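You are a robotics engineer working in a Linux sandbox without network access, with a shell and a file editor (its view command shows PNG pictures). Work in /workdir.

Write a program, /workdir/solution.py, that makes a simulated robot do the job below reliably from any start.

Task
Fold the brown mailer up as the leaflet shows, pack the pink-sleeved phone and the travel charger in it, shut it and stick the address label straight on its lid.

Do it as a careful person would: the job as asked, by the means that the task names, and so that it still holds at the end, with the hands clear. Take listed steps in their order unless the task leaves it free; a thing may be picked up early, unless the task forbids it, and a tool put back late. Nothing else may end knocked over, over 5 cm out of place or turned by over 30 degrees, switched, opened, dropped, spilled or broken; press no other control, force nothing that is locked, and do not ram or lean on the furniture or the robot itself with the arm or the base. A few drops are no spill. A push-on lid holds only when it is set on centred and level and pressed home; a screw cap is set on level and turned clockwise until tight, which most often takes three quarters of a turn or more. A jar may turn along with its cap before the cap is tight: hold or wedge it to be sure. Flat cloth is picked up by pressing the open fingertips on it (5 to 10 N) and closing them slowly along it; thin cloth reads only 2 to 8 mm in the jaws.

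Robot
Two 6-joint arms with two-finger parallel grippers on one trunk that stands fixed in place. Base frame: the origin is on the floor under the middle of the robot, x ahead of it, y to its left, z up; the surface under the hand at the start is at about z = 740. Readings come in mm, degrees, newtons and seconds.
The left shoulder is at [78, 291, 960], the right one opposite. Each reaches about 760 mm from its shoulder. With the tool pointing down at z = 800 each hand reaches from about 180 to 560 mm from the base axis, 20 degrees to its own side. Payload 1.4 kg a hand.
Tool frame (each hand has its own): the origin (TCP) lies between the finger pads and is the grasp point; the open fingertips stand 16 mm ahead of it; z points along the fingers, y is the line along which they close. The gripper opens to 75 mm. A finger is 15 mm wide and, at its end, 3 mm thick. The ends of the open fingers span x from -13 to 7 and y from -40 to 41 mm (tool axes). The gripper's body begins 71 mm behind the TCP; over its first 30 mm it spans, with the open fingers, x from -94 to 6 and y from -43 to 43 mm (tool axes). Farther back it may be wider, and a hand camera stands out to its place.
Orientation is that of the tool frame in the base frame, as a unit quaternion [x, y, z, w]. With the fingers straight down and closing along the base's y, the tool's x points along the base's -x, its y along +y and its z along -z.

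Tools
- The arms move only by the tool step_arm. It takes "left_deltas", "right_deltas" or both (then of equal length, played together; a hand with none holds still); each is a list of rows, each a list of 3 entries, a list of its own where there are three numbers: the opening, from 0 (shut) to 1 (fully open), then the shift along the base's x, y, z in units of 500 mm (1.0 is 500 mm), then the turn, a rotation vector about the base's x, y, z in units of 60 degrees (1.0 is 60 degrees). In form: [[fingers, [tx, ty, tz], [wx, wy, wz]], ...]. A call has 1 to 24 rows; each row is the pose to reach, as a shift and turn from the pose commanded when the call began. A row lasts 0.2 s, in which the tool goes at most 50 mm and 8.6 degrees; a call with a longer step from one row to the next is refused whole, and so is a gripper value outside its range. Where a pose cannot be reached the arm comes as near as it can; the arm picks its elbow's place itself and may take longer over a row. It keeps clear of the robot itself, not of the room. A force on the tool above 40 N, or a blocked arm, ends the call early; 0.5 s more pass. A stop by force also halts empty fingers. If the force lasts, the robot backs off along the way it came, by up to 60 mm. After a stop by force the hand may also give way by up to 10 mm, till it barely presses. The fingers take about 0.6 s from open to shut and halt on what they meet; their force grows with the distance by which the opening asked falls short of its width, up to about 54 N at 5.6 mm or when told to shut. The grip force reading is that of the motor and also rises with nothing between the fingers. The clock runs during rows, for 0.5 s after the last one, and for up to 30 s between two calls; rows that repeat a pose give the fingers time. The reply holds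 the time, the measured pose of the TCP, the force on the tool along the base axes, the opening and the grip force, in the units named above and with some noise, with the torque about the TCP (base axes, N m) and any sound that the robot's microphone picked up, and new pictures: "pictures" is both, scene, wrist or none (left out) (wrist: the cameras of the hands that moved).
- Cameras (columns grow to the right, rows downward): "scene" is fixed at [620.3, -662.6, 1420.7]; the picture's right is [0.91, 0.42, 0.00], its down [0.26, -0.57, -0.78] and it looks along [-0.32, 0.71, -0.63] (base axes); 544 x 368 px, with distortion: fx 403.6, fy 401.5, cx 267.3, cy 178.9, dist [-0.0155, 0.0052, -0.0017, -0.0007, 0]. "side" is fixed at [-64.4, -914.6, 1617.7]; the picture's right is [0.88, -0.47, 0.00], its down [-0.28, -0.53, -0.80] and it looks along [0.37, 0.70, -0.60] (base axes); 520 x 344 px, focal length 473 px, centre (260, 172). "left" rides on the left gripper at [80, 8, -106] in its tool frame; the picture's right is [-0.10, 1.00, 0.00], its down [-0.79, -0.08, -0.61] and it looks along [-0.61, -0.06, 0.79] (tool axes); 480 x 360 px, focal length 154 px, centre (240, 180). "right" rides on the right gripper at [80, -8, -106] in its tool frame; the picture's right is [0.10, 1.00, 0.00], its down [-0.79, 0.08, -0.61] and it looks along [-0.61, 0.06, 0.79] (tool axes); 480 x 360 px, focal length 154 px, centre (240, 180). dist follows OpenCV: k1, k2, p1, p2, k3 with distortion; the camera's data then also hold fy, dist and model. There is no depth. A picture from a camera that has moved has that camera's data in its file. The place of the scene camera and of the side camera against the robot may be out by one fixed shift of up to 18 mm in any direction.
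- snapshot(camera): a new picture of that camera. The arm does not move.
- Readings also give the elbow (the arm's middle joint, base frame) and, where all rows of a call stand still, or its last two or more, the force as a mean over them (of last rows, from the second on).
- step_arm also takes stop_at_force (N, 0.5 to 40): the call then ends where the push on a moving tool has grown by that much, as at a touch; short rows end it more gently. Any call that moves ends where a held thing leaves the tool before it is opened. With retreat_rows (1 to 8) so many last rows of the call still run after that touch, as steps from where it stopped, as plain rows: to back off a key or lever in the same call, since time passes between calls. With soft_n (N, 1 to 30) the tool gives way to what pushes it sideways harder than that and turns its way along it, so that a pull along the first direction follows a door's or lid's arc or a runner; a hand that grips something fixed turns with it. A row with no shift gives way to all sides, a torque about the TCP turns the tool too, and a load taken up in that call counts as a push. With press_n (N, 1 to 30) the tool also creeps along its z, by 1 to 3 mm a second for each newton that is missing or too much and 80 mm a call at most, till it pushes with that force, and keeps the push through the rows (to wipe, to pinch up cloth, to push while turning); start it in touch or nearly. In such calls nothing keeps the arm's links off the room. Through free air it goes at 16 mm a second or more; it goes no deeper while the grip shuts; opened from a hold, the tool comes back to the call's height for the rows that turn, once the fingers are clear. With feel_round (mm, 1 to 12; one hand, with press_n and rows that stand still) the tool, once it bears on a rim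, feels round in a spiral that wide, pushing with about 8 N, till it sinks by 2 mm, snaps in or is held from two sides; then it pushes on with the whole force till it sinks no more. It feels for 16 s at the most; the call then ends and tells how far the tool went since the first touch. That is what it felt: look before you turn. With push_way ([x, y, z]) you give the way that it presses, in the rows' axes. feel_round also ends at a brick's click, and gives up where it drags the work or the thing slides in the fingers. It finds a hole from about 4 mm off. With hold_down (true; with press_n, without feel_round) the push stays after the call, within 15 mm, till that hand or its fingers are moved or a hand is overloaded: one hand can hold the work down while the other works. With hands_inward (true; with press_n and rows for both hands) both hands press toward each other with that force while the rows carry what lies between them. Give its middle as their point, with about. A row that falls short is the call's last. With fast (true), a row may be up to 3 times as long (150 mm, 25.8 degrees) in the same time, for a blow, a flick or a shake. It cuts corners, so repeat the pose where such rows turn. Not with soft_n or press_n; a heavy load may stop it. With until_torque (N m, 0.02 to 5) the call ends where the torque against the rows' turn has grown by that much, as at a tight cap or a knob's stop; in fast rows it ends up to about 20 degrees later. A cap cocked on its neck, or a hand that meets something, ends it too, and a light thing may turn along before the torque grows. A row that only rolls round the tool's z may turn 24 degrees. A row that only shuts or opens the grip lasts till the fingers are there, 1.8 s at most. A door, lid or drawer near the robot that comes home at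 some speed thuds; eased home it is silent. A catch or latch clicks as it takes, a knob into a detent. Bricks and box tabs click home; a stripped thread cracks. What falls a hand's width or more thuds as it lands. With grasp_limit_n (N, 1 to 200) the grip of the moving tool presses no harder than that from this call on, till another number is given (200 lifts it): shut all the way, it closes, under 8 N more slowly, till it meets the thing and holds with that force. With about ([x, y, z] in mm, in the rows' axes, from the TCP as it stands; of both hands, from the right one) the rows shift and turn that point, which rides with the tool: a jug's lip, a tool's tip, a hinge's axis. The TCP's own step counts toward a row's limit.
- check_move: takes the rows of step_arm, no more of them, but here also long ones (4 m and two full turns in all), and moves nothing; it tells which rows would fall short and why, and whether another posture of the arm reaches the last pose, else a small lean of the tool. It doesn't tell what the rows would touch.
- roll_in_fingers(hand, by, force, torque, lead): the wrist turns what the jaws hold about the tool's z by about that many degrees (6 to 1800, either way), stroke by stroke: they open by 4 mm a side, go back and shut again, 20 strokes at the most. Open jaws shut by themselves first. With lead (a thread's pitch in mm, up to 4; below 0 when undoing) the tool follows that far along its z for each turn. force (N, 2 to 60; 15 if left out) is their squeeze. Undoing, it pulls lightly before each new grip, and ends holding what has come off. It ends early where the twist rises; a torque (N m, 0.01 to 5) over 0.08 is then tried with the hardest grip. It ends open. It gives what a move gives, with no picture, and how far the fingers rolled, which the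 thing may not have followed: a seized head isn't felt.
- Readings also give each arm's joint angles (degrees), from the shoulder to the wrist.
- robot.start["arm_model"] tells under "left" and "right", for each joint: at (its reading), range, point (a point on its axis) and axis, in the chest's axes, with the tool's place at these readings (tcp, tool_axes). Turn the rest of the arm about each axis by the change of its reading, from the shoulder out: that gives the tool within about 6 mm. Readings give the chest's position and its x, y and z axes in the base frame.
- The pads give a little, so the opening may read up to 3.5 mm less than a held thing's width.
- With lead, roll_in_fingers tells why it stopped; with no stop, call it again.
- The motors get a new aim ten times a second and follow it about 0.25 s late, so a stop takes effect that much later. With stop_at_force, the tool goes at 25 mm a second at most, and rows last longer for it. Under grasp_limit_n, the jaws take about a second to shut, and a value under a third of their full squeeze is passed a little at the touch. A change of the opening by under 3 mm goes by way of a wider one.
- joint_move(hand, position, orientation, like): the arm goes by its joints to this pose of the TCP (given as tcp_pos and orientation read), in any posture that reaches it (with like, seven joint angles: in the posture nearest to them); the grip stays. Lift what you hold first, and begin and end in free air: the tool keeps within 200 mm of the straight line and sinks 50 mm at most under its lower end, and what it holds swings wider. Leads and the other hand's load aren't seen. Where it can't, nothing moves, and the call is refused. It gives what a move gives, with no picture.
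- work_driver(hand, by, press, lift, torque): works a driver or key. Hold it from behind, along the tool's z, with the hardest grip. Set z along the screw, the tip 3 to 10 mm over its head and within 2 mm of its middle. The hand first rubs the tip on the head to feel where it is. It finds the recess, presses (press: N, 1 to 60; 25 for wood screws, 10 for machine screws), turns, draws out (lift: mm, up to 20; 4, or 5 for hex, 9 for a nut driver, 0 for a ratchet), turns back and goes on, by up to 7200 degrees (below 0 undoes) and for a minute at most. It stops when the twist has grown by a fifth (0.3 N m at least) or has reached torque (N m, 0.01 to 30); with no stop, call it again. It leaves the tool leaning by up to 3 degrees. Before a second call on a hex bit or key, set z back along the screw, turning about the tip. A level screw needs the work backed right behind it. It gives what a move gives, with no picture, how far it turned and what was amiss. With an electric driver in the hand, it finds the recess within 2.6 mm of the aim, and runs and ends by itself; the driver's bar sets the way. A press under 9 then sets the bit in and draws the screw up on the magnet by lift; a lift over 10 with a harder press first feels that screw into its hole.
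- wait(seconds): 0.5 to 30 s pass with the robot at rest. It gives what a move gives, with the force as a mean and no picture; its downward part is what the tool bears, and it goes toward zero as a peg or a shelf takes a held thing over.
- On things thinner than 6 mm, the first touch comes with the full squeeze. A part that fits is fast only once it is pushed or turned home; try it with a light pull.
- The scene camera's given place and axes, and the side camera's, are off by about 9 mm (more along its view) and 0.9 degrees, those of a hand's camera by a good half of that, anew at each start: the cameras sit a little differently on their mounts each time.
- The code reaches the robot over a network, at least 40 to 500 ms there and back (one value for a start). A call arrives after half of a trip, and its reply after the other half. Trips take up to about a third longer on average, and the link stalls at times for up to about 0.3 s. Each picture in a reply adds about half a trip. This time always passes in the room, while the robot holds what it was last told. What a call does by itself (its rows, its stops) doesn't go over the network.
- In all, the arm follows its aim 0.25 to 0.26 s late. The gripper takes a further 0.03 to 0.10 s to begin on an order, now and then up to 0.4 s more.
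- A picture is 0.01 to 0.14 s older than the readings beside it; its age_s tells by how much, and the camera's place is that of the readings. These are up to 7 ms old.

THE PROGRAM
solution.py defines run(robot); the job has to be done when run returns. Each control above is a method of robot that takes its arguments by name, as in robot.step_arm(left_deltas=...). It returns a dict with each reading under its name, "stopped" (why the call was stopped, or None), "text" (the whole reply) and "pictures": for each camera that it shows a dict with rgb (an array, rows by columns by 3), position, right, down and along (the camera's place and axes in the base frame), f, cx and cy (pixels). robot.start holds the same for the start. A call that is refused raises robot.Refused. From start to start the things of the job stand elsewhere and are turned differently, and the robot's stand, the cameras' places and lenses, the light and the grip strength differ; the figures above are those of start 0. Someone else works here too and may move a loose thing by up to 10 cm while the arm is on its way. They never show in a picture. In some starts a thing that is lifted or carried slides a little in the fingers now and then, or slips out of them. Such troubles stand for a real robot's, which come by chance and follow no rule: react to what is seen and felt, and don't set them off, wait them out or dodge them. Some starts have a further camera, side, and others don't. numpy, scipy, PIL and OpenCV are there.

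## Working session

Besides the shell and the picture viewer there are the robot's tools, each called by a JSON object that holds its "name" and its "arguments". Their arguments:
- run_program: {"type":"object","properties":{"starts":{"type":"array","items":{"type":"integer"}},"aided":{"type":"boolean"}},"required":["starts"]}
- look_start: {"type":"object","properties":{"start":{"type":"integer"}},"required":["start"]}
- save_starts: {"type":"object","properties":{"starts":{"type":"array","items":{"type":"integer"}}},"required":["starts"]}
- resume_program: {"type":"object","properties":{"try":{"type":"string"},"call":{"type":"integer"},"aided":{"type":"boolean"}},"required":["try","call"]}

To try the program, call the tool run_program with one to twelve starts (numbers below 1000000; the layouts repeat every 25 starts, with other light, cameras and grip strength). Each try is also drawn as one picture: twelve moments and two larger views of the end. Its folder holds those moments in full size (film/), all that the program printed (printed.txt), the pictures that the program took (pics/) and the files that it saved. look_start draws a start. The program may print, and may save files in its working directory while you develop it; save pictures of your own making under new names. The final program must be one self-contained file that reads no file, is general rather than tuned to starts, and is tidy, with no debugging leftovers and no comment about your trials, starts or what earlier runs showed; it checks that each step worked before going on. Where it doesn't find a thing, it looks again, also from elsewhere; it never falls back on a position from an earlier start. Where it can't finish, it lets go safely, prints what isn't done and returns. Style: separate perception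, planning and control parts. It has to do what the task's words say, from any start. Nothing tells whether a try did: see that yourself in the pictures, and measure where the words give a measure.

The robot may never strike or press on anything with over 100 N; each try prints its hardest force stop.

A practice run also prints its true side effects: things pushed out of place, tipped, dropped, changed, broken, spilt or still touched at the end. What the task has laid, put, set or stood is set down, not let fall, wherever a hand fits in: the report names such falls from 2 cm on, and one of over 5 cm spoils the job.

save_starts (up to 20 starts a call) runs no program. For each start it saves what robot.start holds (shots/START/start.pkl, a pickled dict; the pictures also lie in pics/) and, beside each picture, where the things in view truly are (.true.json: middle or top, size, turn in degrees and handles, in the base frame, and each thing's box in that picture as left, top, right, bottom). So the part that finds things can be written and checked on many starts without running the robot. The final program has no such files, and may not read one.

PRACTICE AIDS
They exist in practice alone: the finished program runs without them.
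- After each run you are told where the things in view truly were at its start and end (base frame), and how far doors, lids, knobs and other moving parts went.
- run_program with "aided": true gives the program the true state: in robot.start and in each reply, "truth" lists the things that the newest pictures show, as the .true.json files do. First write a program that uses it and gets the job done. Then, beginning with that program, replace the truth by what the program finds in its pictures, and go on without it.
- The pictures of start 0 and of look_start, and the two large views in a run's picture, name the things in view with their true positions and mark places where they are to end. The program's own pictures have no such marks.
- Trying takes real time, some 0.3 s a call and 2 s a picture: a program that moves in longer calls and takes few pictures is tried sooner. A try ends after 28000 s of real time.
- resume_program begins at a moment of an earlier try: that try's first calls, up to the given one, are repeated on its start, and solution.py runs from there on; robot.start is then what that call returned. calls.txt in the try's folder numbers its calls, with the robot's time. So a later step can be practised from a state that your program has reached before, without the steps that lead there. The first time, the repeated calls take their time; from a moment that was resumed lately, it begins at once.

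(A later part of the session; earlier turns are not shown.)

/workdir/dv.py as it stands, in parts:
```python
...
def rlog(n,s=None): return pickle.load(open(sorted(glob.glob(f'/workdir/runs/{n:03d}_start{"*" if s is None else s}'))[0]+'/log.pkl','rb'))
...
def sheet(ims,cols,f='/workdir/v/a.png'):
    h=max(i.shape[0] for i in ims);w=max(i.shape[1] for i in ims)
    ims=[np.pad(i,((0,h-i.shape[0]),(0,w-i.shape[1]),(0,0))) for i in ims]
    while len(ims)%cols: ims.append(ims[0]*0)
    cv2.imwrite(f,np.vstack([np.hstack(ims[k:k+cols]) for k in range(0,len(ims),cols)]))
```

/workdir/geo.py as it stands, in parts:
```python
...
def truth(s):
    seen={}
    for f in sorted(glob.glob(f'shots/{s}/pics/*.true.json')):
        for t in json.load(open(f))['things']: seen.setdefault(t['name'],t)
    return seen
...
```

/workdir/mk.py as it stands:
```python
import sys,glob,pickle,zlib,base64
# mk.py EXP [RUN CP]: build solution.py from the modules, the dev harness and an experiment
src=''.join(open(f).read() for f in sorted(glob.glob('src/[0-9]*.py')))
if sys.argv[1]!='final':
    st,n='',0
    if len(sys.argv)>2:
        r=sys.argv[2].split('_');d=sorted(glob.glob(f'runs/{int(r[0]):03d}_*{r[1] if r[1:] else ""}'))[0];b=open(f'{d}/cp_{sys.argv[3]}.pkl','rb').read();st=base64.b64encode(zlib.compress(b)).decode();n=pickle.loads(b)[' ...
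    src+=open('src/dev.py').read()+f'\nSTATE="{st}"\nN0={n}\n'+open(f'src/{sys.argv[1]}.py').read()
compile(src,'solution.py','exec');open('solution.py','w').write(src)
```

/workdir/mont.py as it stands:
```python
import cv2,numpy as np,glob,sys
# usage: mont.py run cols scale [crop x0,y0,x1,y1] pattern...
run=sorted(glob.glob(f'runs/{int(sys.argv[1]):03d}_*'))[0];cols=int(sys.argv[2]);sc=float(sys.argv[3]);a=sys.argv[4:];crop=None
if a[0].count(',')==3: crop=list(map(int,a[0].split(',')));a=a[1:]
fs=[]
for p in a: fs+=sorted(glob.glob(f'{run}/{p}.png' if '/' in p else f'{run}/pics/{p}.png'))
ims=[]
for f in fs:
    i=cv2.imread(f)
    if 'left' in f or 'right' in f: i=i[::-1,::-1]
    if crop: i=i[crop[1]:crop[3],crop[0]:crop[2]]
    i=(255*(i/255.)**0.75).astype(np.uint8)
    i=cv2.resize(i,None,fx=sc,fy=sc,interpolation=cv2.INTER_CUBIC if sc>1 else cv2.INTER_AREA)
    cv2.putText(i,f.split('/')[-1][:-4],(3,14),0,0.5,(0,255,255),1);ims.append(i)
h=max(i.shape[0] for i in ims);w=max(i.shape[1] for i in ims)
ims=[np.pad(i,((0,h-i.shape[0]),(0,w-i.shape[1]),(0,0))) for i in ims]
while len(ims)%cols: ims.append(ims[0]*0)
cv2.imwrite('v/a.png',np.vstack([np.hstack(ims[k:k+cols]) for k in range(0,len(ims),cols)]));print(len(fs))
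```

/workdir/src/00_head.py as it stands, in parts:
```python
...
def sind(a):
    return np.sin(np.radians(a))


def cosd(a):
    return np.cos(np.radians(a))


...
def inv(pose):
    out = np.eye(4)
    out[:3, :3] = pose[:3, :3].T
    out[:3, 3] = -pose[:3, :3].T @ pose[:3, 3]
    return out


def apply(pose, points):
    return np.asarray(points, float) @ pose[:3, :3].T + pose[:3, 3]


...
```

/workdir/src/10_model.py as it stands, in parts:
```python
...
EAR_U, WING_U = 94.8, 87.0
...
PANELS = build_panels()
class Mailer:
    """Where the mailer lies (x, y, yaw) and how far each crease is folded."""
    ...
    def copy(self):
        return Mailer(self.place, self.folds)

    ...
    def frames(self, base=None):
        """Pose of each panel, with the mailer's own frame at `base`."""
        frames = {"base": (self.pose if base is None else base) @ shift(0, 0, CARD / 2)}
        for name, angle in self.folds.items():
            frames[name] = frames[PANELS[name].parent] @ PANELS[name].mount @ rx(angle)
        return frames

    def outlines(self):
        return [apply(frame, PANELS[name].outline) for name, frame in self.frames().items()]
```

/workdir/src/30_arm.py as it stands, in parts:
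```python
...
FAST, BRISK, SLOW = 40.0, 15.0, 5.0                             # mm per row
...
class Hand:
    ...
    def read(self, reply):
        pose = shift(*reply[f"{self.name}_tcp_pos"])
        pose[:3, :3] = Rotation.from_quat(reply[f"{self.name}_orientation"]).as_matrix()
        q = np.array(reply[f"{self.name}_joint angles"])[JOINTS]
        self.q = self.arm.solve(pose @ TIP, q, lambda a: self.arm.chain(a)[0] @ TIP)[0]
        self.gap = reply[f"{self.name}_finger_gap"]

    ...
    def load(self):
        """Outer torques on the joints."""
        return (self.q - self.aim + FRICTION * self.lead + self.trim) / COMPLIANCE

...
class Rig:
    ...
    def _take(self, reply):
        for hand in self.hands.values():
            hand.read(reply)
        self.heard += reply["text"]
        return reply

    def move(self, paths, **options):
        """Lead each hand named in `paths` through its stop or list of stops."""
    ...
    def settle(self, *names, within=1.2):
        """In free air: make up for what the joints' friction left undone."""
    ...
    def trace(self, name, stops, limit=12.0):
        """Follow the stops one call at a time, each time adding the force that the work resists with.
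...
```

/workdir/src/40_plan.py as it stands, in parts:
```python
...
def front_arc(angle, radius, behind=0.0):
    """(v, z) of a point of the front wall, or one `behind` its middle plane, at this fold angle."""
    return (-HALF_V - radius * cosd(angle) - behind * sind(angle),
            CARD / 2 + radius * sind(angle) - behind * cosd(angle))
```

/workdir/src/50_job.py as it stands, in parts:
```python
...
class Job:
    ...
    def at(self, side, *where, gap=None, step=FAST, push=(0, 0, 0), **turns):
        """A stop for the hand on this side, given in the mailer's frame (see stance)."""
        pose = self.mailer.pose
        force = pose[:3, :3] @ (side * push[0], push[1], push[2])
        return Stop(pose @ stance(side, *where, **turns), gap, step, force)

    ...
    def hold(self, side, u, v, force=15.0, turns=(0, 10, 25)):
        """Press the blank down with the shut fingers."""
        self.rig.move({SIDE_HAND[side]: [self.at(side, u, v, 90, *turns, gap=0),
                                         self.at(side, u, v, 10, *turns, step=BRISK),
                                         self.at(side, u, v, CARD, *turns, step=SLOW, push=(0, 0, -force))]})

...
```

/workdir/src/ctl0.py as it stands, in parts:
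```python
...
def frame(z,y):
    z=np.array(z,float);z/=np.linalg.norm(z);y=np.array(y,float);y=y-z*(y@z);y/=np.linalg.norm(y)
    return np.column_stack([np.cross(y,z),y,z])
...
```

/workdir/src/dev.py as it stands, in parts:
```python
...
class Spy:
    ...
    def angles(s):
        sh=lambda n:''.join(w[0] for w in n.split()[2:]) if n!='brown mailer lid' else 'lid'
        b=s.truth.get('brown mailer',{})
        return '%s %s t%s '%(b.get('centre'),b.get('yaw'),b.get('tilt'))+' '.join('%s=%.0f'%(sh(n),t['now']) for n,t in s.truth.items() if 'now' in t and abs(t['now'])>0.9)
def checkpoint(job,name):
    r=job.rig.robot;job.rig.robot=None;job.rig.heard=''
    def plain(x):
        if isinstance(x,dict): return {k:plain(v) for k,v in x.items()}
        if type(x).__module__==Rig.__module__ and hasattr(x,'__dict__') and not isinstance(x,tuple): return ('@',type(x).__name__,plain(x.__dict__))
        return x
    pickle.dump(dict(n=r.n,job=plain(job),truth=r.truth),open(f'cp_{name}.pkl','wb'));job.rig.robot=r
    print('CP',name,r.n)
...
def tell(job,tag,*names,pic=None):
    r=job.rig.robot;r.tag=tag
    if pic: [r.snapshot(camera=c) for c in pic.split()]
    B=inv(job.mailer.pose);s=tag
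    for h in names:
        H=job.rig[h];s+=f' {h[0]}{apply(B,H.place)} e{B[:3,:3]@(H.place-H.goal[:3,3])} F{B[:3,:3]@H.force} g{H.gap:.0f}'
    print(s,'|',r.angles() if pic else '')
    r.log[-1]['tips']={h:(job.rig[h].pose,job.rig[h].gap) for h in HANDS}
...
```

```bash
cd /workdir && cat > hull.py <<'E'
exec(open('dv.py').read())
out=pickle.load(open('runs/021_start2/hull.pkl','rb'))
ims=[]
for k in (0,1,3,4):
    rgb,pose,f,c,T,gap=out[k]
    # rectify onto the plane through the tip facing the camera
    ax=(1,0,0) if k<2 else (0,1,0)
    s=3;X,Z=np.meshgrid(np.arange(-130,130,1/s),np.arange(-230,20,1/s))
    P=apply(T,X[...,None]*np.array(ax)+Z[...,None]*np.array((0,0,1.)))
    L=apply(inv(pose),P);px=(L[...,:2]/L[...,2:]*f+c).astype(np.float32)
    I=cv2.remap(rgb[...,::-1].copy(),px[...,0],px[...,1],cv2.INTER_CUBIC);I=(255*(I/255.)**.5).astype(np.uint8)
    for g in range(-120,130,20): cv2.line(I,((g+130)*s,0),((g+130)*s,8),(0,255,255));cv2.putText(I,str(g),((g+130)*s-10,20),0,.35,(0,255,255))
    for g in range(-220,20,20): cv2.line(I,(0,(g+230)*s),(8,(g+230)*s),(0,255,255));cv2.putText(I,str(g),(10,(g+230)*s+4),0,.35,(0,255,255))
    for a in range(-120,130,20):
        for g in range(-220,20,20): cv2.circle(I,((a+130)*s,(g+230)*s),1,(0,0,255),-1)
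    print(k,apply(inv(T),pose[:3,3]));ims.append(I)
sheet(ims,2)
E
python3 hull.py
```

```text
0 [ 44.7 289.3 -99.7]
1 [  47.7  287.3 -102.4]
3 [-287.    48.  -100.8]
4 [-288.    45.8  -99.8]
```

View /workdir/v/a.png

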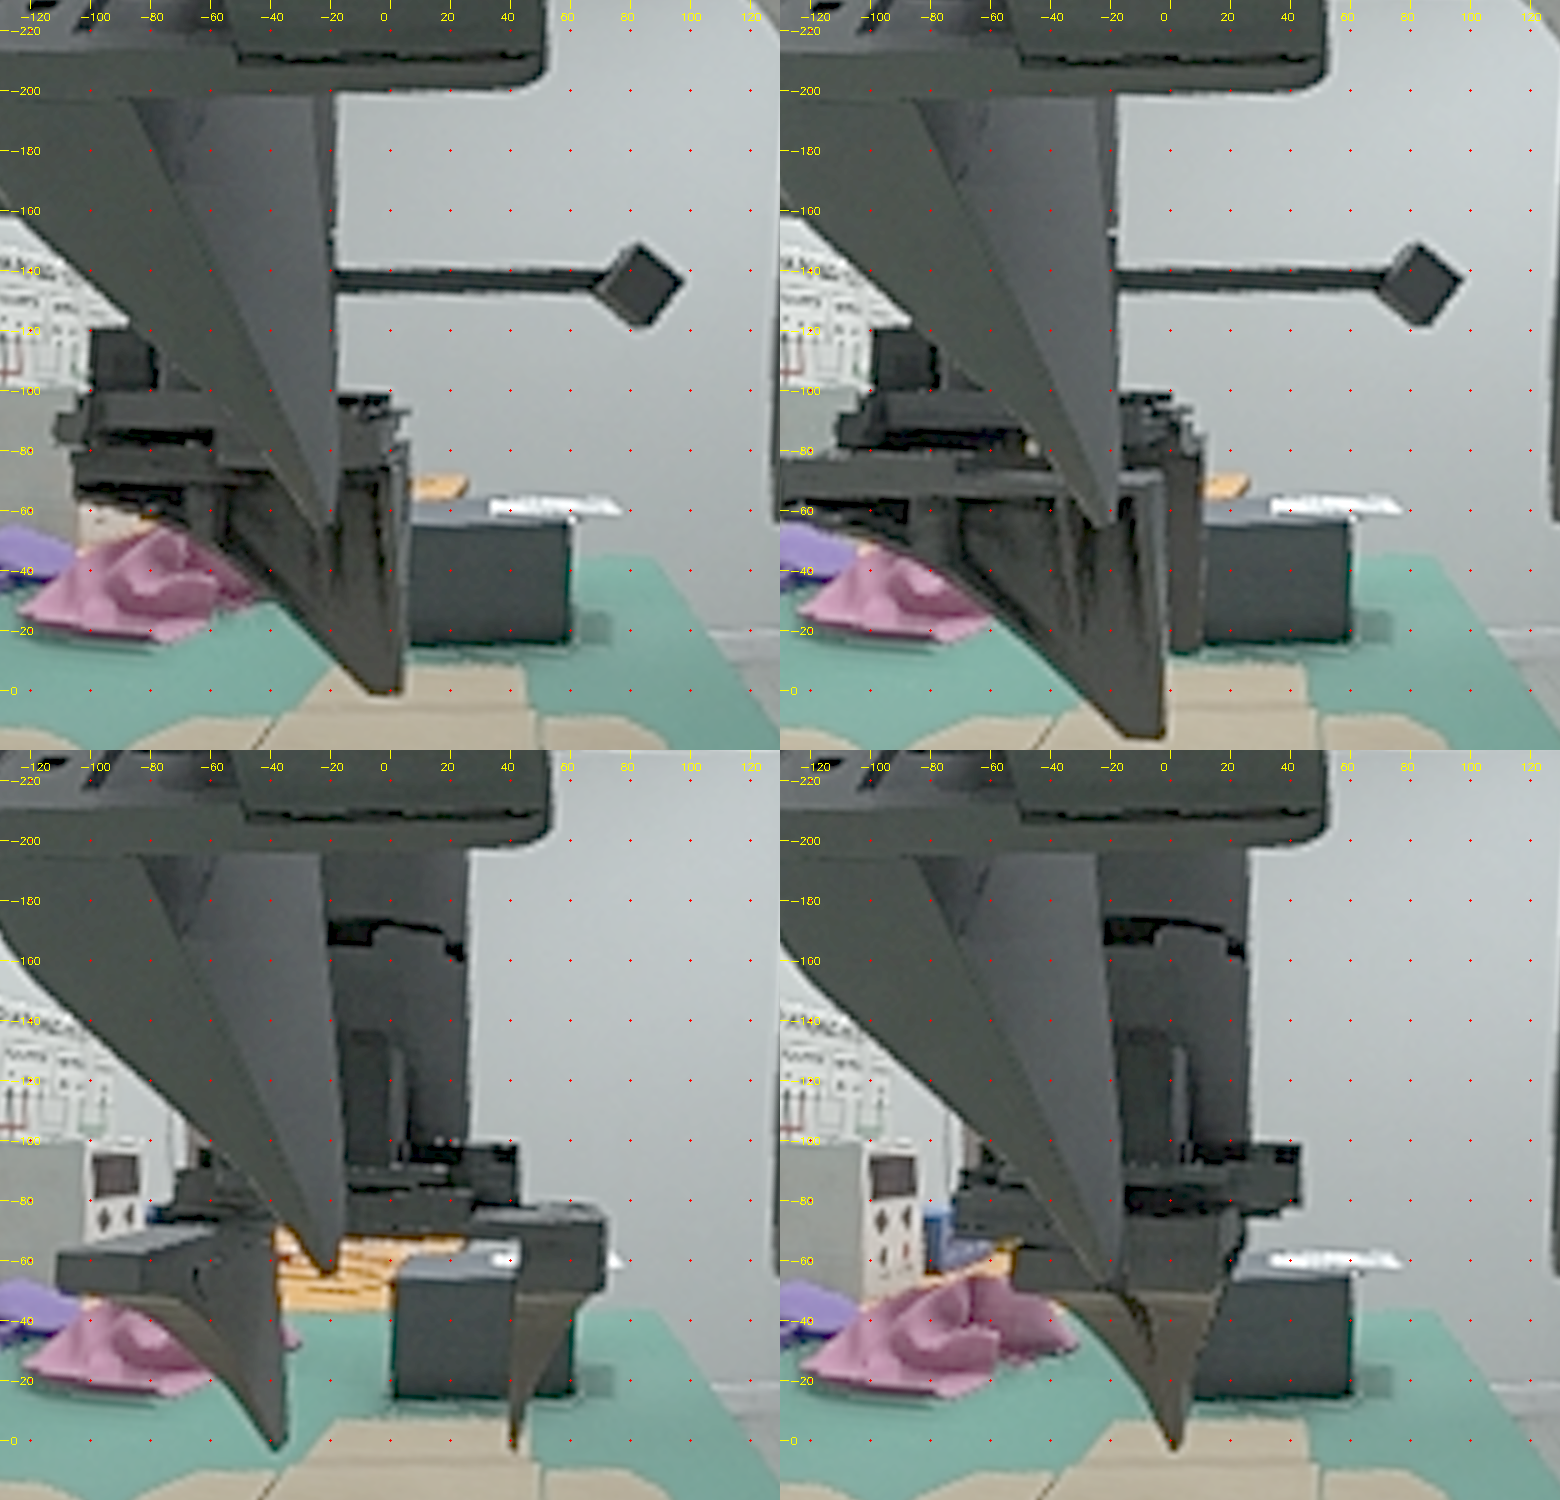

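```bash
cd /workdir
cat > clear.py <<'E'
exec(open('/workdir/dv.py').read())
for f in ['30_arm','40_plan']: exec(open(f'/workdir/src/{f}.py').read())
LV=[(0,-7,4,3),(20,-28,4,5.5),(45,-50,4,11),(55,-70,5,22),(62,-100,6,24),(75,-100,6,24)]
def grip(gap):
    out={}
    a=np.array(LV,float)
    for s in (-1,1):
        P=[]
        for z in np.arange(0,75.1,2.5):
            x0,x1,t=[np.interp(z,a[:,0],a[:,k]) for k in (1,2,3)]
            for x in np.linspace(x0,x1,int((x1-x0)/2.5)+2):
                for y in np.linspace(0,t,int(t/3)+2): P.append((x,s*(gap/2+y),-z))
        P=np.array(P);out['tip%+d'%s]=P[P[:,2]>-8];out['f%+d'%s]=P[P[:,2]<=-8]
    g=lambda *r:np.stack(np.meshgrid(*r),-1).reshape(-1,3)
    out['body']=g(np.arange(-105,7,3.),np.arange(-43,44,3.),-np.arange(75,101,3.))
    c=g(np.arange(-32,33,4.),np.arange(-32,33,4.),-np.arange(100,220,4.));out['motor']=c[np.hypot(c[:,0],c[:,1])<33]+(-48,0,0)
    out['cam']=np.vstack([g(*[np.arange(-12,13,3.)]*3)+(83,0,-135),g(np.arange(-20,80,3.),[0],[-135])])
    return out
def dist(P,name,frame):
    L=apply(inv(frame),P);ol=PANELS[name].outline[:,:2];q=L[:,:2]
    d=np.full(len(q),1e9);ins=np.ones(len(q),bool)
    for a,b in zip(ol,np.roll(ol,-1,0)):
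        e=b-a;t=np.clip((q-a)@e/max(e@e,1e-9),0,1);d=np.minimum(d,np.linalg.norm(q-a-t[:,None]*e,axis=1))
    hull=cv2.convexHull(ol.astype(np.float32))[:,0]
    for a,b in zip(hull,np.roll(hull,-1,0)):
        e=b-a;ins&=(e[0]*(q[:,1]-a[1])-e[1]*(q[:,0]-a[0]))>=0
    d[ins]=0
    return np.hypot(d,np.maximum(np.abs(L[:,2])-1.5,0)).min()
def check(pose,gap,folds,show=10):
    M=Mailer((0,0,0),folds);F=M.frames(np.eye(4));res=[]
    for part,P in grip(gap).items():
        P=apply(pose,P)
        if P[:,2].min()<show and 'tip' not in part and part[0]!='f' or P[:,2].min()<0: res.append((P[:,2].min(),part,'table'))
        for n,f in F.items():
            d=dist(P,n,f)
            if d<show: res.append((d,part,n if isinstance(n,str) else '%s%+d'%n))
    return ' '.join(f'{p}/{n}:{d:.0f}' for d,p,n in sorted(res)[:7])
UP={'front':90,'back':90};EARS={**UP,**{(e,s):90 for e in('front_ear','back_ear') for s in(-1,1)}}
BOX={**EARS,**{(e,s):90 for e in('outer','top','inner') for s in(-1,1)}}
E
python3 - <<'E'
import re
s=open('/workdir/src/10_model.py').read()
if 'def spot' not in s:
    s=s.replace('''    def outlines(self):''','''    def spot(self, name, x, y, z=0.0, **_):
        """A point of a panel in the mailer's own frame."""
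        return apply(self.frames(np.eye(4))[name], (x, y, z))

    def outlines(self):''')
    open('/workdir/src/10_model.py','w').write(s)
d=open('/workdir/src/dev.py').read()
d=d.replace("print(s,'|',r.angles() if pic else '')","print(s,'|',r.angles())")
d=d.replace("""return '%s %s t%s '%(b.get('centre'),b.get('yaw'),b.get('tilt'))+""","""return '%.0f,%.0f,%.0f %.0f t%s '%(*b['centre'],b['yaw'],b.get('tilt'))+""")
open('/workdir/src/dev.py','w').write(d)
E
cat > src/x7.py <<'E'
def experiment(job,r):
    G=job.rig;h='right'
    job.hold(-1,10,20,25,(0,0,35))
    def A(u,z,lean=20,gap=40,**k): return job.at(1,u,-82,z,0,0,lean,finger=gap/2,gap=gap,**k)
    def arc(a,R=51,b=1): return EAR_U+R*cosd(a)+b*sind(a),1.5+R*sind(a)-b*cosd(a)
    def P(a,rad,tan): return (-rad*cosd(a)-tan*sind(a),0,-rad*sind(a)+tan*cosd(a))
    G.move({h:[A(153,60),A(153,6,step=BRISK)]});G.settle(h);tell(job,'over',h,pic=h)
    G.move({h:[A(153,0,step=2),A(145.5,0,step=2.5,push=(-3,0,-1))]});tell(job,'in',h)
    for a in (3,6,10,20,30,45):
        G.move({h:A(*arc(a),step=3,push=P(a,3.5,min(1.1,a/8)))});tell(job,f'a{a}',h)
    u,z=arc(45,60);G.move({h:[A(*arc(45,52),step=SLOW),A(u,z,step=SLOW),A(165,30,step=BRISK)]});tell(job,'rest',h,pic=h)
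    checkpoint(job,'ear')
    def W(u,v,z,pitch=0,lean=50,**k): return job.at(1,u,v,z,0,pitch,lean,gap=0,**k)
    G.move({h:[W(165,-100,30),W(152,-100,6,step=SLOW)]});G.settle(h);tell(job,'w0',h,pic=h)
    for u,z in ((125,6),(112,7),(102,8),(92,9),(82,10)):
        G.trace(h,[W(u,-100,z,step=SLOW)]);tell(job,f'w{u}',h)
    for a in (20,35,50,70,90,110,130,150,165):
        G.trace(h,[W(80,*front_arc(a,44,5),min(a*.4,30),max(50-a*.3,25),step=SLOW)]);tell(job,f'a{a}',h,pic=h if a in(50,110,165) else None)
    G.move({h:[W(80,*front_arc(a,44,8),30,25,step=10) for a in (150,130,110,90,75)]+[W(90,-90,90,30,25)]});tell(job,'rest',h,pic=h)
    checkpoint(job,'front')
E
python3 mk.py x7 14 cal
```

```text
resume 014_start2 33
```

{"name": "resume_program", "arguments": {"try": "014_start2", "call": 33}}

```text
start 2: the program ran to its end; ended at 95 s after 18 calls; force stops 1, the hardest at 51 N; side effects: post box is still touched; post label feed is still touched; picture: runs/022_start2/film.png
truly, at the start (base frame, mm): brown mailer middle [395.0, -31.0, 741.0], turned -90.0 degrees; pink-sleeved phone middle [289.0, 353.0, 748.0], turned 93.0 degrees; brown mailer inside top [399.0, -31.0, 743.0], turned -90.0 degrees; travel charger middle [466.0, 368.0, 749.0], turned -29.0 degrees; address label middle [326.0, -352.0, 815.0], turned -87.0 degrees; brown mailer front wall middle [310.0, -31.0, 741.0], turned to 0.0 degrees (shut 90.0, open 0.0); brown mailer right front ear middle [311.0, -151.0, 741.0], turned to -0.0 degrees (shut 90.0, open 0.0); brown mailer right outer wall middle [396.0, -159.0, 741.0], turned to -0.0 degrees (shut 90.0, open 0.0); brown mailer right wall top middle [396.0, -191.0, 741.0], turned to 0.0 degrees (shut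 90.0, open 0.0); brown mailer left front ear middle [311.0, 88.0, 741.0], turned to -0.0 degrees (shut 90.0, open 0.0); brown mailer right inner wall middle [396.0, -223.0, 741.0], turned to 0.0 degrees (shut 90.0, open 0.0); brown mailer back wall middle [481.0, -31.0, 741.0], turned to -0.0 degrees (shut 90.0, open 0.0); brown mailer left inner wall middle [395.0, 161.0, 741.0], turned to 0.0 degrees (shut 90.0, open 0.0); brown mailer right back ear middle [480.0, -151.0, 741.0], turned to 0.0 degrees (shut 90.0, open 0.0); brown mailer left wall top middle [395.0, 129.0, 741.0], turned to 0.0 degrees (shut 90.0, open 0.0); brown mailer left outer wall middle [395.0, 96.0, 741.0], turned to -0.0 degrees (shut 90.0, open 0.0)
truly, at the end (base frame, mm): brown mailer middle [395.0, -31.0, 741.0], turned -90.0 degrees; pink-sleeved phone middle [289.0, 353.0, 748.0], turned 93.0 degrees; brown mailer inside top [399.0, -31.0, 743.0], turned -90.0 degrees; travel charger middle [466.0, 368.0, 749.0], turned -29.0 degrees; address label middle [326.0, -352.0, 815.0], turned -87.0 degrees; brown mailer back wall middle [481.0, -31.0, 742.0], turned to 0.0 degrees (shut 90.0, open 0.0); brown mailer right front ear middle [311.0, -151.0, 742.0], turned to 0.7 degrees (shut 90.0, open 0.0); brown mailer front wall middle [310.0, -31.0, 742.0], turned to 0.0 degrees (shut 90.0, open 0.0); brown mailer left outer wall middle [395.0, 96.0, 742.0], turned to 0.0 degrees (shut 90.0, open 0.0); brown mailer right wall top middle [396.0, -191.0, 742.0], turned to -0.0 degrees (shut 90.0, open 0.0); brown mailer right inner wall middle [396.0, -223.0, 742.0], turned to -0.0 degrees (shut 90.0, open 0.0); brown mailer right outer wall middle [396.0, -159.0, 742.0], turned to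 0.0 degrees (shut 90.0, open 0.0); brown mailer left back ear middle [479.0, 89.0, 742.0], turned to 0.0 degrees (shut 90.0, open 0.0); brown mailer left wall top middle [395.0, 129.0, 742.0], turned to -0.0 degrees (shut 90.0, open 0.0); brown mailer left front ear middle [311.0, 88.0, 742.0], turned to 0.0 degrees (shut 90.0, open 0.0); brown mailer lid middle [565.0, -31.0, 742.0], turned to -0.0 degrees (shut 90.0, open 0.0)
truly, parts that move: brown mailer front wall turns from 90 (shut) to 0 (open) degrees: 0 at the start, 0 to 0 on the way, 0 at the end; brown mailer right front ear turns from 90 (shut) to 0 (open) degrees: -0 at the start, -0 to 3.2 on the way, 0.7 at the end; brown mailer right outer wall turns from 90 (shut) to 0 (open) degrees: -0 at the start, -0 to -0 on the way, 0 at the end; brown mailer right wall top turns from 90 (shut) to 0 (open) degrees: 0 at the start, 0 to 0 on the way, -0 at the end; brown mailer left front ear turns from 90 (shut) to 0 (open) degrees: -0 at the start, -0 to -0 on the way, 0 at the end; brown mailer right inner wall turns from 90 (shut) to 0 (open) degrees: 0 at the start, 0 to 0 on the way, -0 at the end; brown mailer back wall turns from 90 (shut) to 0 (open) degrees: -0 at the start, -0 to -0 on the way, 0 at the end; brown mailer left inner wall turns from 90 (shut) to 0 (open) degrees: 0 at the start, 0 to 0 on the way, 0 at the end
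over r[134.9 -83.3  11.8] e[ 0.7 -1.3 -1.1] F[-0.1 -0.  -0.4] g40 | 395,-31,741 -90 t0 
in r[127.2 -83.2   8.2] e[ 0.5 -1.2  1.3] F[-3.8  0.3 -2.9] g40 | 395,-31,741 -90 t0 
a3 r[127.9 -82.7  11.4] e[ 0.9 -0.7  1.4] F[-4.4  0.3 -1.4] g40 | 395,-31,741 -90 t0 
a6 r[118.7 -83.1  16.9] e[-8.2 -1.1  4.3] F[-2.1  0.4 -0.7] g40 | 395,-31,741 -90 t0 
a10 r[110.8 -76.5  23.8] e[-15.6   5.5   7.6] F[-0.3  0.2  0.9] g40 | 395,-31,741 -90 t0 
a20 r[109.6 -75.7  31.7] e[-14.6   6.3   6.8] F[-0.8 -0.2 -1. ] g40 | 395,-31,741 -90 t0 
a30 r[106.5 -77.6  38.4] e[-14.2   4.4   5.4] F[-0.5 -0.2 -1. ] g40 | 395,-31,741 -90 t0 
a45 r[100.3 -78.8  46.7] e[-12.4   3.2   3. ] F[-0.1  0.1 -0.3] g40 | 395,-31,741 -90 t0 
rest r[146.9 -85.   35.7] e[ 0.7 -3.  -1.1] F[0.2 0.2 0.7] g40 | 395,-31,741 -90 t0 
CP ear 49
  #51 step_arm stopped in row 1 (right hand): the force on the tool passed its limit at 51 N (the readings are from after the stop); the commanded pose is now the measured one
Traceback (most recent call last):
  File "solution.py", line 816, in run
    try: experiment(restore(spy) if STATE else Job(spy),spy)
         ~~~~~~~~~~^^^^^^^^^^^^^^^^^^^^^^^^^^^^^^^^^^^^^^^^^
  File "solution.py", line 836, in experiment
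    G.move({h:[W(165,-100,30),W(152,-100,6,step=SLOW)]});G.settle(h);tell(job,'w0',h,pic=h)
                                                         ~~~~~~~~^^^
  File "solution.py", line 644, in settle
    self.move({hand.name: Stop(hand.goal, step=SLOW) for hand in off})
    ~~~~~~~~~^^^^^^^^^^^^^^^^^^^^^^^^^^^^^^^^^^^^^^^^^^^^^^^^^^^^^^^^^
  File "solution.py", line 620, in move
    raise Trouble(reply["stopped"] or "a hand fell short of its goal")
<run_path>.Trouble: stopped in row 1 (right hand): the force on the tool passed its limit at 51 N (the readings are from after the stop); the commanded pose is now the measured one

calls 51 real 29
```

```bash
cd /workdir && cat > src/x8.py <<'E'
def experiment(job,r):
    G=job.rig;h='left'
    job.hold(1,10,20,25,(0,0,30))
    B=inv(job.mailer.pose);gap=30
    def st():
        p=apply(B@G[h].pose,(0,-gap/2,0));q=apply(B@G[h].pose,(0,gap/2,0));p=p if p[0]<q[0] else q;f=B[:3,:3]@G[h].force
        return '[%.1f %.1f e%.1f F%.1f %.1f]'%(-p[0],p[2],52*sind(r.truth['brown mailer left front ear']['now']),f[0],f[2])
    for lean,pitch in ((0,0),(8,0),(20,0),(40,0),(55,0),(20,-12),(20,12)):
        def A(u,z,**k): return job.at(-1,u,-82,z,0,pitch,lean,finger=gap/2,gap=gap,**k)
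        try:
            G.move({h:[A(154,30),A(154,5,step=SLOW)]});G.settle(h);r.snapshot(camera=h)
            G.move({h:A(154,0,step=2,push=(0,0,-3))});s=f'{lean,pitch} floor{st()}'
            G.move({h:[A(154,0,step=2),A(146,0,step=2.5,push=(-3,0,-1)),A(146,0,step=4,push=(-5,0,-1))]});s+=f' in{st()} up'
            for z in (1,2.5,4,6,8):
                G.move({h:A(146,z,step=2.5,push=(-5,0,z/8))});s+=st()
            r.wait(seconds=4);G._take(r.log[-1]['o']);s+=' wait'+st()+' less'
            for F in (3,2,1):
                G.move({h:A(146,8,step=2.5,push=(-F,0,1))});s+=st()
            print(s)
            G.move({h:[A(158,12,step=SLOW),A(158,30)]})
        except Trouble as e: print(e)
E
python3 mk.py x8 14 cal; python3 - <<'E'
import json,glob
for s in (0,5):
  for f in glob.glob(f'/workdir/shots/{s}/pics/*.true.json'):
    for t in json.load(open(f))['things']:
        if 'handles' in t and ('lid' in t['name'] or 'tuck' in t['name'] or 'wall' in t['name'] and 'inner' not in t['name']): print(s,t)
E
```

```text
resume 014_start2 33
0 {'name': 'brown mailer left lid wing', 'centre': [308.0, -46.0, 741.0], 'handles': [[298.0, -67.0, 741.0]], 'moves': 'turns', 'axis': [-0.99, -0.11, 0.0], 'pivot': [308.0, -24.0, 741.0], 'now': 0.0, 'shut_open': [90.0, 0.0], 'box': [212, 202, 245, 224]}
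0 {'name': 'brown mailer tuck flap', 'centre': [217.0, 53.0, 741.0], 'handles': [[200.0, 52.0, 741.0]], 'moves': 'turns', 'axis': [-0.11, 0.99, 0.0], 'pivot': [243.0, 56.0, 741.0], 'now': -0.0, 'shut_open': [90.0, 0.0], 'box': [184, 188, 208, 221]}
0 {'name': 'brown mailer right lid wing', 'centre': [284.0, 170.0, 741.0], 'handles': [[271.0, 188.0, 741.0]], 'moves': 'turns', 'axis': [0.99, 0.11, 0.0], 'pivot': [289.0, 149.0, 741.0], 'now': 0.0, 'shut_open': [90.0, 0.0], 'box': [184, 167, 211, 181]}
0 {'name': 'brown mailer left lid wing', 'centre': [308.0, -46.0, 741.0], 'handles': [[298.0, -67.0, 741.0]], 'moves': 'turns', 'axis': [-0.99, -0.11, 0.0], 'pivot': [308.0, -24.0, 741.0], 'now': 0.0, 'shut_open': [90.0, 0.0], 'box': [235, 207, 276, 227]}
0 {'name': 'brown mailer tuck flap', 'centre': [217.0, 53.0, 741.0], 'handles': [[200.0, 52.0, 741.0]], 'moves': 'turns', 'axis': [-0.11, 0.99, 0.0], 'pivot': [243.0, 56.0, 741.0], 'now': -0.0, 'shut_open': [90.0, 0.0], 'box': [217, 164, 256, 205]}
0 {'name': 'brown mailer right lid wing', 'centre': [284.0, 170.0, 741.0], 'handles': [[271.0, 188.0, 741.0]], 'moves': 'turns', 'axis': [0.99, 0.11, 0.0], 'pivot': [289.0, 149.0, 741.0], 'now': 0.0, 'shut_open': [90.0, 0.0], 'box': [260, 157, 296, 173]}
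0 {'name': 'brown mailer left lid wing', 'centre': [308.0, -46.0, 741.0], 'handles': [[298.0, -67.0, 741.0]], 'moves': 'turns', 'axis': [-0.99, -0.11, 0.0], 'pivot': [308.0, -24.0, 741.0], 'now': 0.0, 'shut_open': [90.0, 0.0], 'box': [226, 100, 252, 148]}
0 {'name': 'brown mailer tuck flap', 'centre': [217.0, 53.0, 741.0], 'handles': [[200.0, 52.0, 741.0]], 'moves': 'turns', 'axis': [-0.11, 0.99, 0.0], 'pivot': [243.0, 56.0, 741.0], 'now': -0.0, 'shut_open': [90.0, 0.0], 'box': [256, 61, 354, 101]}
0 {'name': 'brown mailer right lid wing', 'centre': [284.0, 170.0, 741.0], 'handles': [[271.0, 188.0, 741.0]], 'moves': 'turns', 'axis': [0.99, 0.11, 0.0], 'pivot': [289.0, 149.0, 741.0], 'now': 0.0, 'shut_open': [90.0, 0.0], 'box': [323, 105, 364, 152]}
0 {'name': 'brown mailer left lid wing', 'centre': [308.0, -46.0, 741.0], 'handles': [[298.0, -67.0, 741.0]], 'moves': 'turns', 'axis': [-0.99, -0.11, 0.0], 'pivot': [308.0, -24.0, 741.0], 'now': 0.0, 'shut_open': [90.0, 0.0], 'box': [129, 101, 166, 143]}
0 {'name': 'brown mailer tuck flap', 'centre': [217.0, 53.0, 741.0], 'handles': [[200.0, 52.0, 741.0]], 'moves': 'turns', 'axis': [-0.11, 0.99, 0.0], 'pivot': [243.0, 56.0, 741.0], 'now': -0.0, 'shut_open': [90.0, 0.0], 'box': [134, 49, 218, 96]}
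0 {'name': 'brown mailer right lid wing', 'centre': [284.0, 170.0, 741.0], 'handles': [[271.0, 188.0, 741.0]], 'moves': 'turns', 'axis': [0.99, 0.11, 0.0], 'pivot': [289.0, 149.0, 741.0], 'now': 0.0, 'shut_open': [90.0, 0.0], 'box': [221, 81, 249, 128]}
```

{"name": "resume_program", "arguments": {"try": "014_start2", "call": 33}}

```text
start 2: the program ran to its end; ended at 282 s after 119 calls; force stops 0; side effects: post box is still touched; picture: runs/023_start2/film.png
truly, at the start (base frame, mm): brown mailer middle [395.0, -31.0, 741.0], turned -90.0 degrees; pink-sleeved phone middle [289.0, 353.0, 748.0], turned 93.0 degrees; brown mailer inside top [399.0, -31.0, 743.0], turned -90.0 degrees; travel charger middle [466.0, 368.0, 749.0], turned -29.0 degrees; address label middle [326.0, -352.0, 815.0], turned -87.0 degrees; brown mailer front wall middle [310.0, -31.0, 741.0], turned to 0.0 degrees (shut 90.0, open 0.0); brown mailer right front ear middle [311.0, -151.0, 741.0], turned to -0.0 degrees (shut 90.0, open 0.0); brown mailer right outer wall middle [396.0, -159.0, 741.0], turned to -0.0 degrees (shut 90.0, open 0.0); brown mailer right wall top middle [396.0, -191.0, 741.0], turned to 0.0 degrees (shut 90.0, open 0.0); brown mailer left front ear middle [311.0, 88.0, 741.0], turned to -0.0 degrees (shut 90.0, open 0.0); brown mailer right inner wall middle [396.0, -223.0, 741.0], turned to 0.0 degrees (shut 90.0, open 0.0); brown mailer back wall middle [481.0, -31.0, 741.0], turned to -0.0 degrees (shut 90.0, open 0.0); brown mailer left inner wall middle [395.0, 161.0, 741.0], turned to 0.0 degrees (shut 90.0, open 0.0); brown mailer right back ear middle [480.0, -151.0, 741.0], turned to 0.0 degrees (shut 90.0, open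 0.0); brown mailer left wall top middle [395.0, 129.0, 741.0], turned to 0.0 degrees (shut 90.0, open 0.0); brown mailer left outer wall middle [395.0, 96.0, 741.0], turned to -0.0 degrees (shut 90.0, open 0.0)
truly, at the end (base frame, mm): brown mailer middle [396.0, -31.0, 741.0], turned -90.0 degrees; pink-sleeved phone middle [289.0, 353.0, 748.0], turned 93.0 degrees; brown mailer inside top [400.0, -31.0, 743.0], turned -90.0 degrees; travel charger middle [466.0, 368.0, 749.0], turned -29.0 degrees; address label middle [326.0, -352.0, 815.0], turned -87.0 degrees; brown mailer left front ear middle [310.0, 88.0, 742.0], turned to 0.0 degrees (shut 90.0, open 0.0); brown mailer back wall middle [481.0, -31.0, 741.0], turned to 0.0 degrees (shut 90.0, open 0.0); brown mailer left wall top middle [394.0, 128.0, 742.0], turned to -0.0 degrees (shut 90.0, open 0.0); brown mailer left outer wall middle [395.0, 96.0, 742.0], turned to 0.0 degrees (shut 90.0, open 0.0); brown mailer left inner wall middle [394.0, 160.0, 742.0], turned to -0.0 degrees (shut 90.0, open 0.0); brown mailer front wall middle [310.0, -32.0, 742.0], turned to 0.0 degrees (shut 90.0, open 0.0); brown mailer right outer wall middle [397.0, -159.0, 742.0], turned to 0.0 degrees (shut 90.0, open 0.0); brown mailer right back ear middle [481.0, -151.0, 742.0], turned to 0.0 degrees (shut 90.0, open 0.0); brown mailer right wall top middle [397.0, -191.0, 742.0], turned to -0.0 degrees (shut 90.0, open 0.0); brown mailer right front ear middle [312.0, -152.0, 742.0], turned to 0.0 degrees (shut 90.0, open 0.0); brown mailer lid middle [565.0, -30.0, 742.0], turned to -0.0 degrees (shut 90.0, open 0.0)
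truly, parts that move: brown mailer front wall turns from 90 (shut) to 0 (open) degrees: 0 at the start, 0 to 0 on the way, 0 at the end; brown mailer right front ear turns from 90 (shut) to 0 (open) degrees: -0 at the start, -0 to -0 on the way, 0 at the end; brown mailer right outer wall turns from 90 (shut) to 0 (open) degrees: -0 at the start, -0 to -0 on the way, 0 at the end; brown mailer right wall top turns from 90 (shut) to 0 (open) degrees: 0 at the start, 0 to 0 on the way, -0 at the end; brown mailer left front ear turns from 90 (shut) to 0 (open) degrees: -0 at the start, -0.1 to 12.6 on the way, 0 at the end; brown mailer right inner wall turns from 90 (shut) to 0 (open) degrees: 0 at the start, 0 to 0 on the way, -0 at the end; brown mailer back wall turns from 90 (shut) to 0 (open) degrees: -0 at the start, -0 to -0 on the way, 0 at the end; brown mailer left inner wall turns from 90 (shut) to 0 (open) degrees: 0 at the start, 0 to 0 on the way, -0 at the end
(0, 0) floor[155.1 1.8 e-0.0 F-0.1 -3.8] in[137.8 2.2 e-0.0 F3.4 -1.8] up[116.9 3.2 e-0.0 F0.3 1.4][114.1 5.6 e-0.0 F-0.0 1.5][111.7 7.0 e-0.0 F-0.6 1.8][111.0 9.6 e-0.0 F-0.7 2.0][111.2 11.3 e-0.0 F-0.7 2.4] wait[111.1 11.1 e-0.0 F-0.8 2.6] less[123.8 10.9 e-0.0 F-0.6 1.8][130.7 9.8 e-0.0 F-0.6 1.8][138.1 9.5 e-0.0 F-0.4 1.6]
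(8, 0) floor[157.0 -0.5 e-0.0 F0.1 -3.2] in[148.0 -0.5 e-0.0 F5.4 -2.0] up[148.0 1.0 e-0.0 F5.5 -1.0][148.2 3.5 e-0.0 F5.7 -1.4][147.9 5.7 e-0.0 F5.6 -0.8][147.7 8.3 e-0.0 F5.8 -1.0][147.3 10.3 e-0.0 F5.7 -1.0] wait[147.2 10.4 e-0.0 F5.7 -1.0] less[146.6 11.2 e-0.0 F3.6 -1.2][140.3 11.4 e-0.0 F1.5 -1.1][138.7 12.2 e-0.0 F0.4 -1.1]
(20, 0) floor[155.2 0.1 e-0.0 F-0.0 -2.3] in[147.1 -0.2 e-0.0 F5.7 -2.4] up[147.1 0.8 e-0.0 F5.5 0.1][147.6 3.2 e-0.0 F5.9 -0.6][147.3 3.7 e-0.0 F5.7 0.1][147.0 7.3 e-0.0 F5.9 -0.1][123.8 16.4 e-0.0 F0.8 1.1] wait[120.9 17.4 e-0.0 F0.4 0.4] less[123.7 19.1 e-0.0 F-0.4 -0.3][129.0 16.6 e-0.0 F-0.9 0.9][133.7 15.6 e-0.0 F-0.6 0.5]
(40, 0) floor[155.7 1.6 e-0.0 F1.9 -5.3] in[145.9 1.1 e-0.0 F5.9 -2.4] up[146.2 2.1 e-0.0 F5.4 0.1][134.1 11.6 e-0.0 F1.8 0.1][129.7 16.7 e-0.0 F1.0 -0.6][128.5 20.5 e-0.0 F0.6 -0.2][128.1 23.5 e-0.0 F1.0 -0.7] wait[126.8 24.0 e-0.0 F0.1 -0.1] less[132.2 21.0 e-0.0 F-0.0 -0.1][135.7 18.4 e-0.0 F-0.0 -0.1][139.7 15.8 e-0.0 F0.3 -0.6]
(55, 0) floor[155.0 2.4 e-0.0 F2.4 -4.7] in[145.3 2.3 e-0.0 F5.3 -1.7] up[145.4 3.4 e-0.0 F4.9 -0.5][145.3 4.4 e-0.0 F4.7 -0.1][145.2 6.4 e-0.0 F4.9 -0.0][144.8 8.7 e-0.0 F4.7 0.5][144.6 11.3 e-0.0 F4.9 0.4] wait[144.0 12.2 e-0.0 F4.4 0.6] less[143.9 12.6 e-0.0 F2.7 0.4][144.4 12.1 e-0.0 F1.9 0.4][144.3 12.2 e-0.0 F1.0 0.2]
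(20, -12) floor[153.9 2.8 e-0.0 F0.7 -4.6] in[146.4 2.7 e-0.0 F5.8 -3.3] up[146.8 3.0 e-0.0 F5.6 -1.2][146.4 4.0 e-0.0 F5.5 -0.5][146.4 6.1 e-0.0 F5.5 -0.4][146.3 9.3 e-0.0 F5.6 -0.6][145.8 12.4 e-0.0 F5.8 -0.5] wait[145.8 12.4 e-0.0 F5.8 -0.5] less[135.0 13.6 e-0.0 F1.0 1.7][133.6 14.9 e-0.0 F0.0 0.5][137.4 12.7 e-0.0 F-0.4 1.1]
(20, 12) floor[155.4 0.4 e-0.0 F0.3 -3.7] in[147.5 -0.1 e-0.0 F5.2 -0.0] up[147.5 1.7 e-0.0 F5.7 0.1][147.5 3.4 e-0.0 F5.7 0.4][147.5 4.3 e-0.0 F5.6 1.0][147.4 7.1 e-0.0 F5.8 0.7][117.2 22.8 e-0.0 F0.6 0.4] wait[116.6 23.1 e-0.0 F0.6 -0.0] less[122.2 20.8 e-0.0 F-0.7 0.6][128.2 18.6 e-0.0 F-0.3 0.8][133.2 16.6 e-0.0 F-0.6 1.4]
calls 152 real 211
```

```bash
cd /workdir && python3 - <<'E'
exec(open('dv.py').read())
L=rlog(23)
print(list(L[0]['o']['pictures']))
sh=lambda n:''.join(w[0] for w in n.split()[2:]) if n!='brown mailer lid' else 'lid'
for e in L[:12]:
    print(e['n'],e['f'],' '.join(sh(t['name'])+'=%.0f'%t['now'] for t in e['o'].get('truth') or [] if 'now' in t))
import json
for f in glob.glob('shots/2/pics/*.true.json'): print(f,[sh(t['name']) for t in json.load(open(f))['things'] if 'now' in t])
E
python3 mont.py 23 4 0.8 '*left'
```

```text
[]
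33 start 
34 step_arm 
35 step_arm 
36 step_arm 
37 step_arm 
38 step_arm 
39 step_arm 
40 snapshot 
41 step_arm 
42 step_arm 
43 step_arm 
44 step_arm 
shots/2/pics/000_side.true.json ['fw', 'rfe', 'row', 'rwt', 'lfe', 'riw', 'bw', 'liw', 'rbe', 'lwt', 'low']
shots/2/pics/000_scene.true.json ['fw', 'rfe', 'row', 'rwt', 'lfe', 'riw', 'bw', 'liw', 'rbe', 'lwt', 'low']
shots/2/pics/000_right.true.json ['fw', 'rfe', 'row', 'rwt', 'lfe', 'riw', 'bw', 'liw', 'rbe', 'lwt', 'low']
shots/2/pics/000_left.true.json ['fw', 'rfe', 'row', 'rwt', 'lfe', 'riw', 'bw', 'liw', 'rbe', 'lwt', 'low']
7
```

View /workdir/v/a.png

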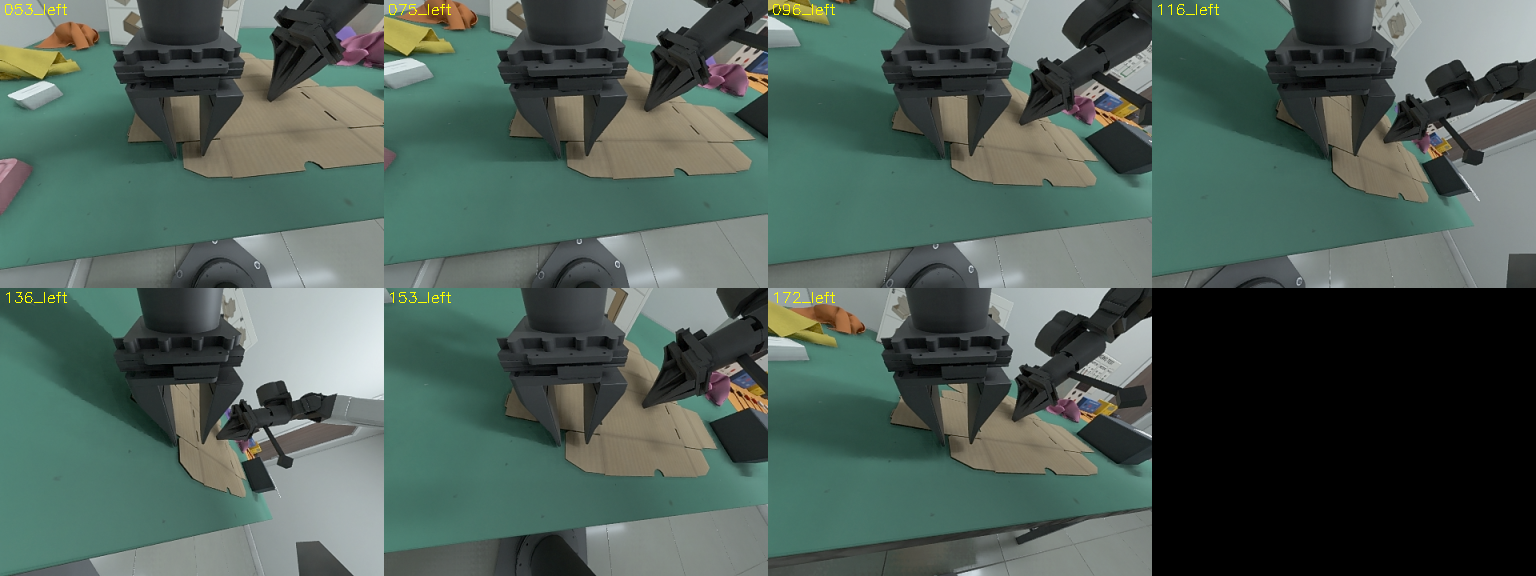

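```bash
cd /workdir && sed -i 's/for lean,pitch in .*:/for lean,pitch in ((8,0),(55,0),(65,0),(30,0),(12,8)):/; s/for z in (1,2.5,4,6,8)/for z in (1.5,3.5,6)/; s/r.wait(seconds=4);G._take(r.log\[-1\]\[.o.\]);s+=. wait.+st()+. less./s+=" less"/; s/A(146,8,step/A(146,6,step/; s/for F in (3,2,1)/for F in (3,2,1.3,0.6)/' src/x8.py && python3 mk.py x8 14 cal
```

```text
resume 014_start2 33
```

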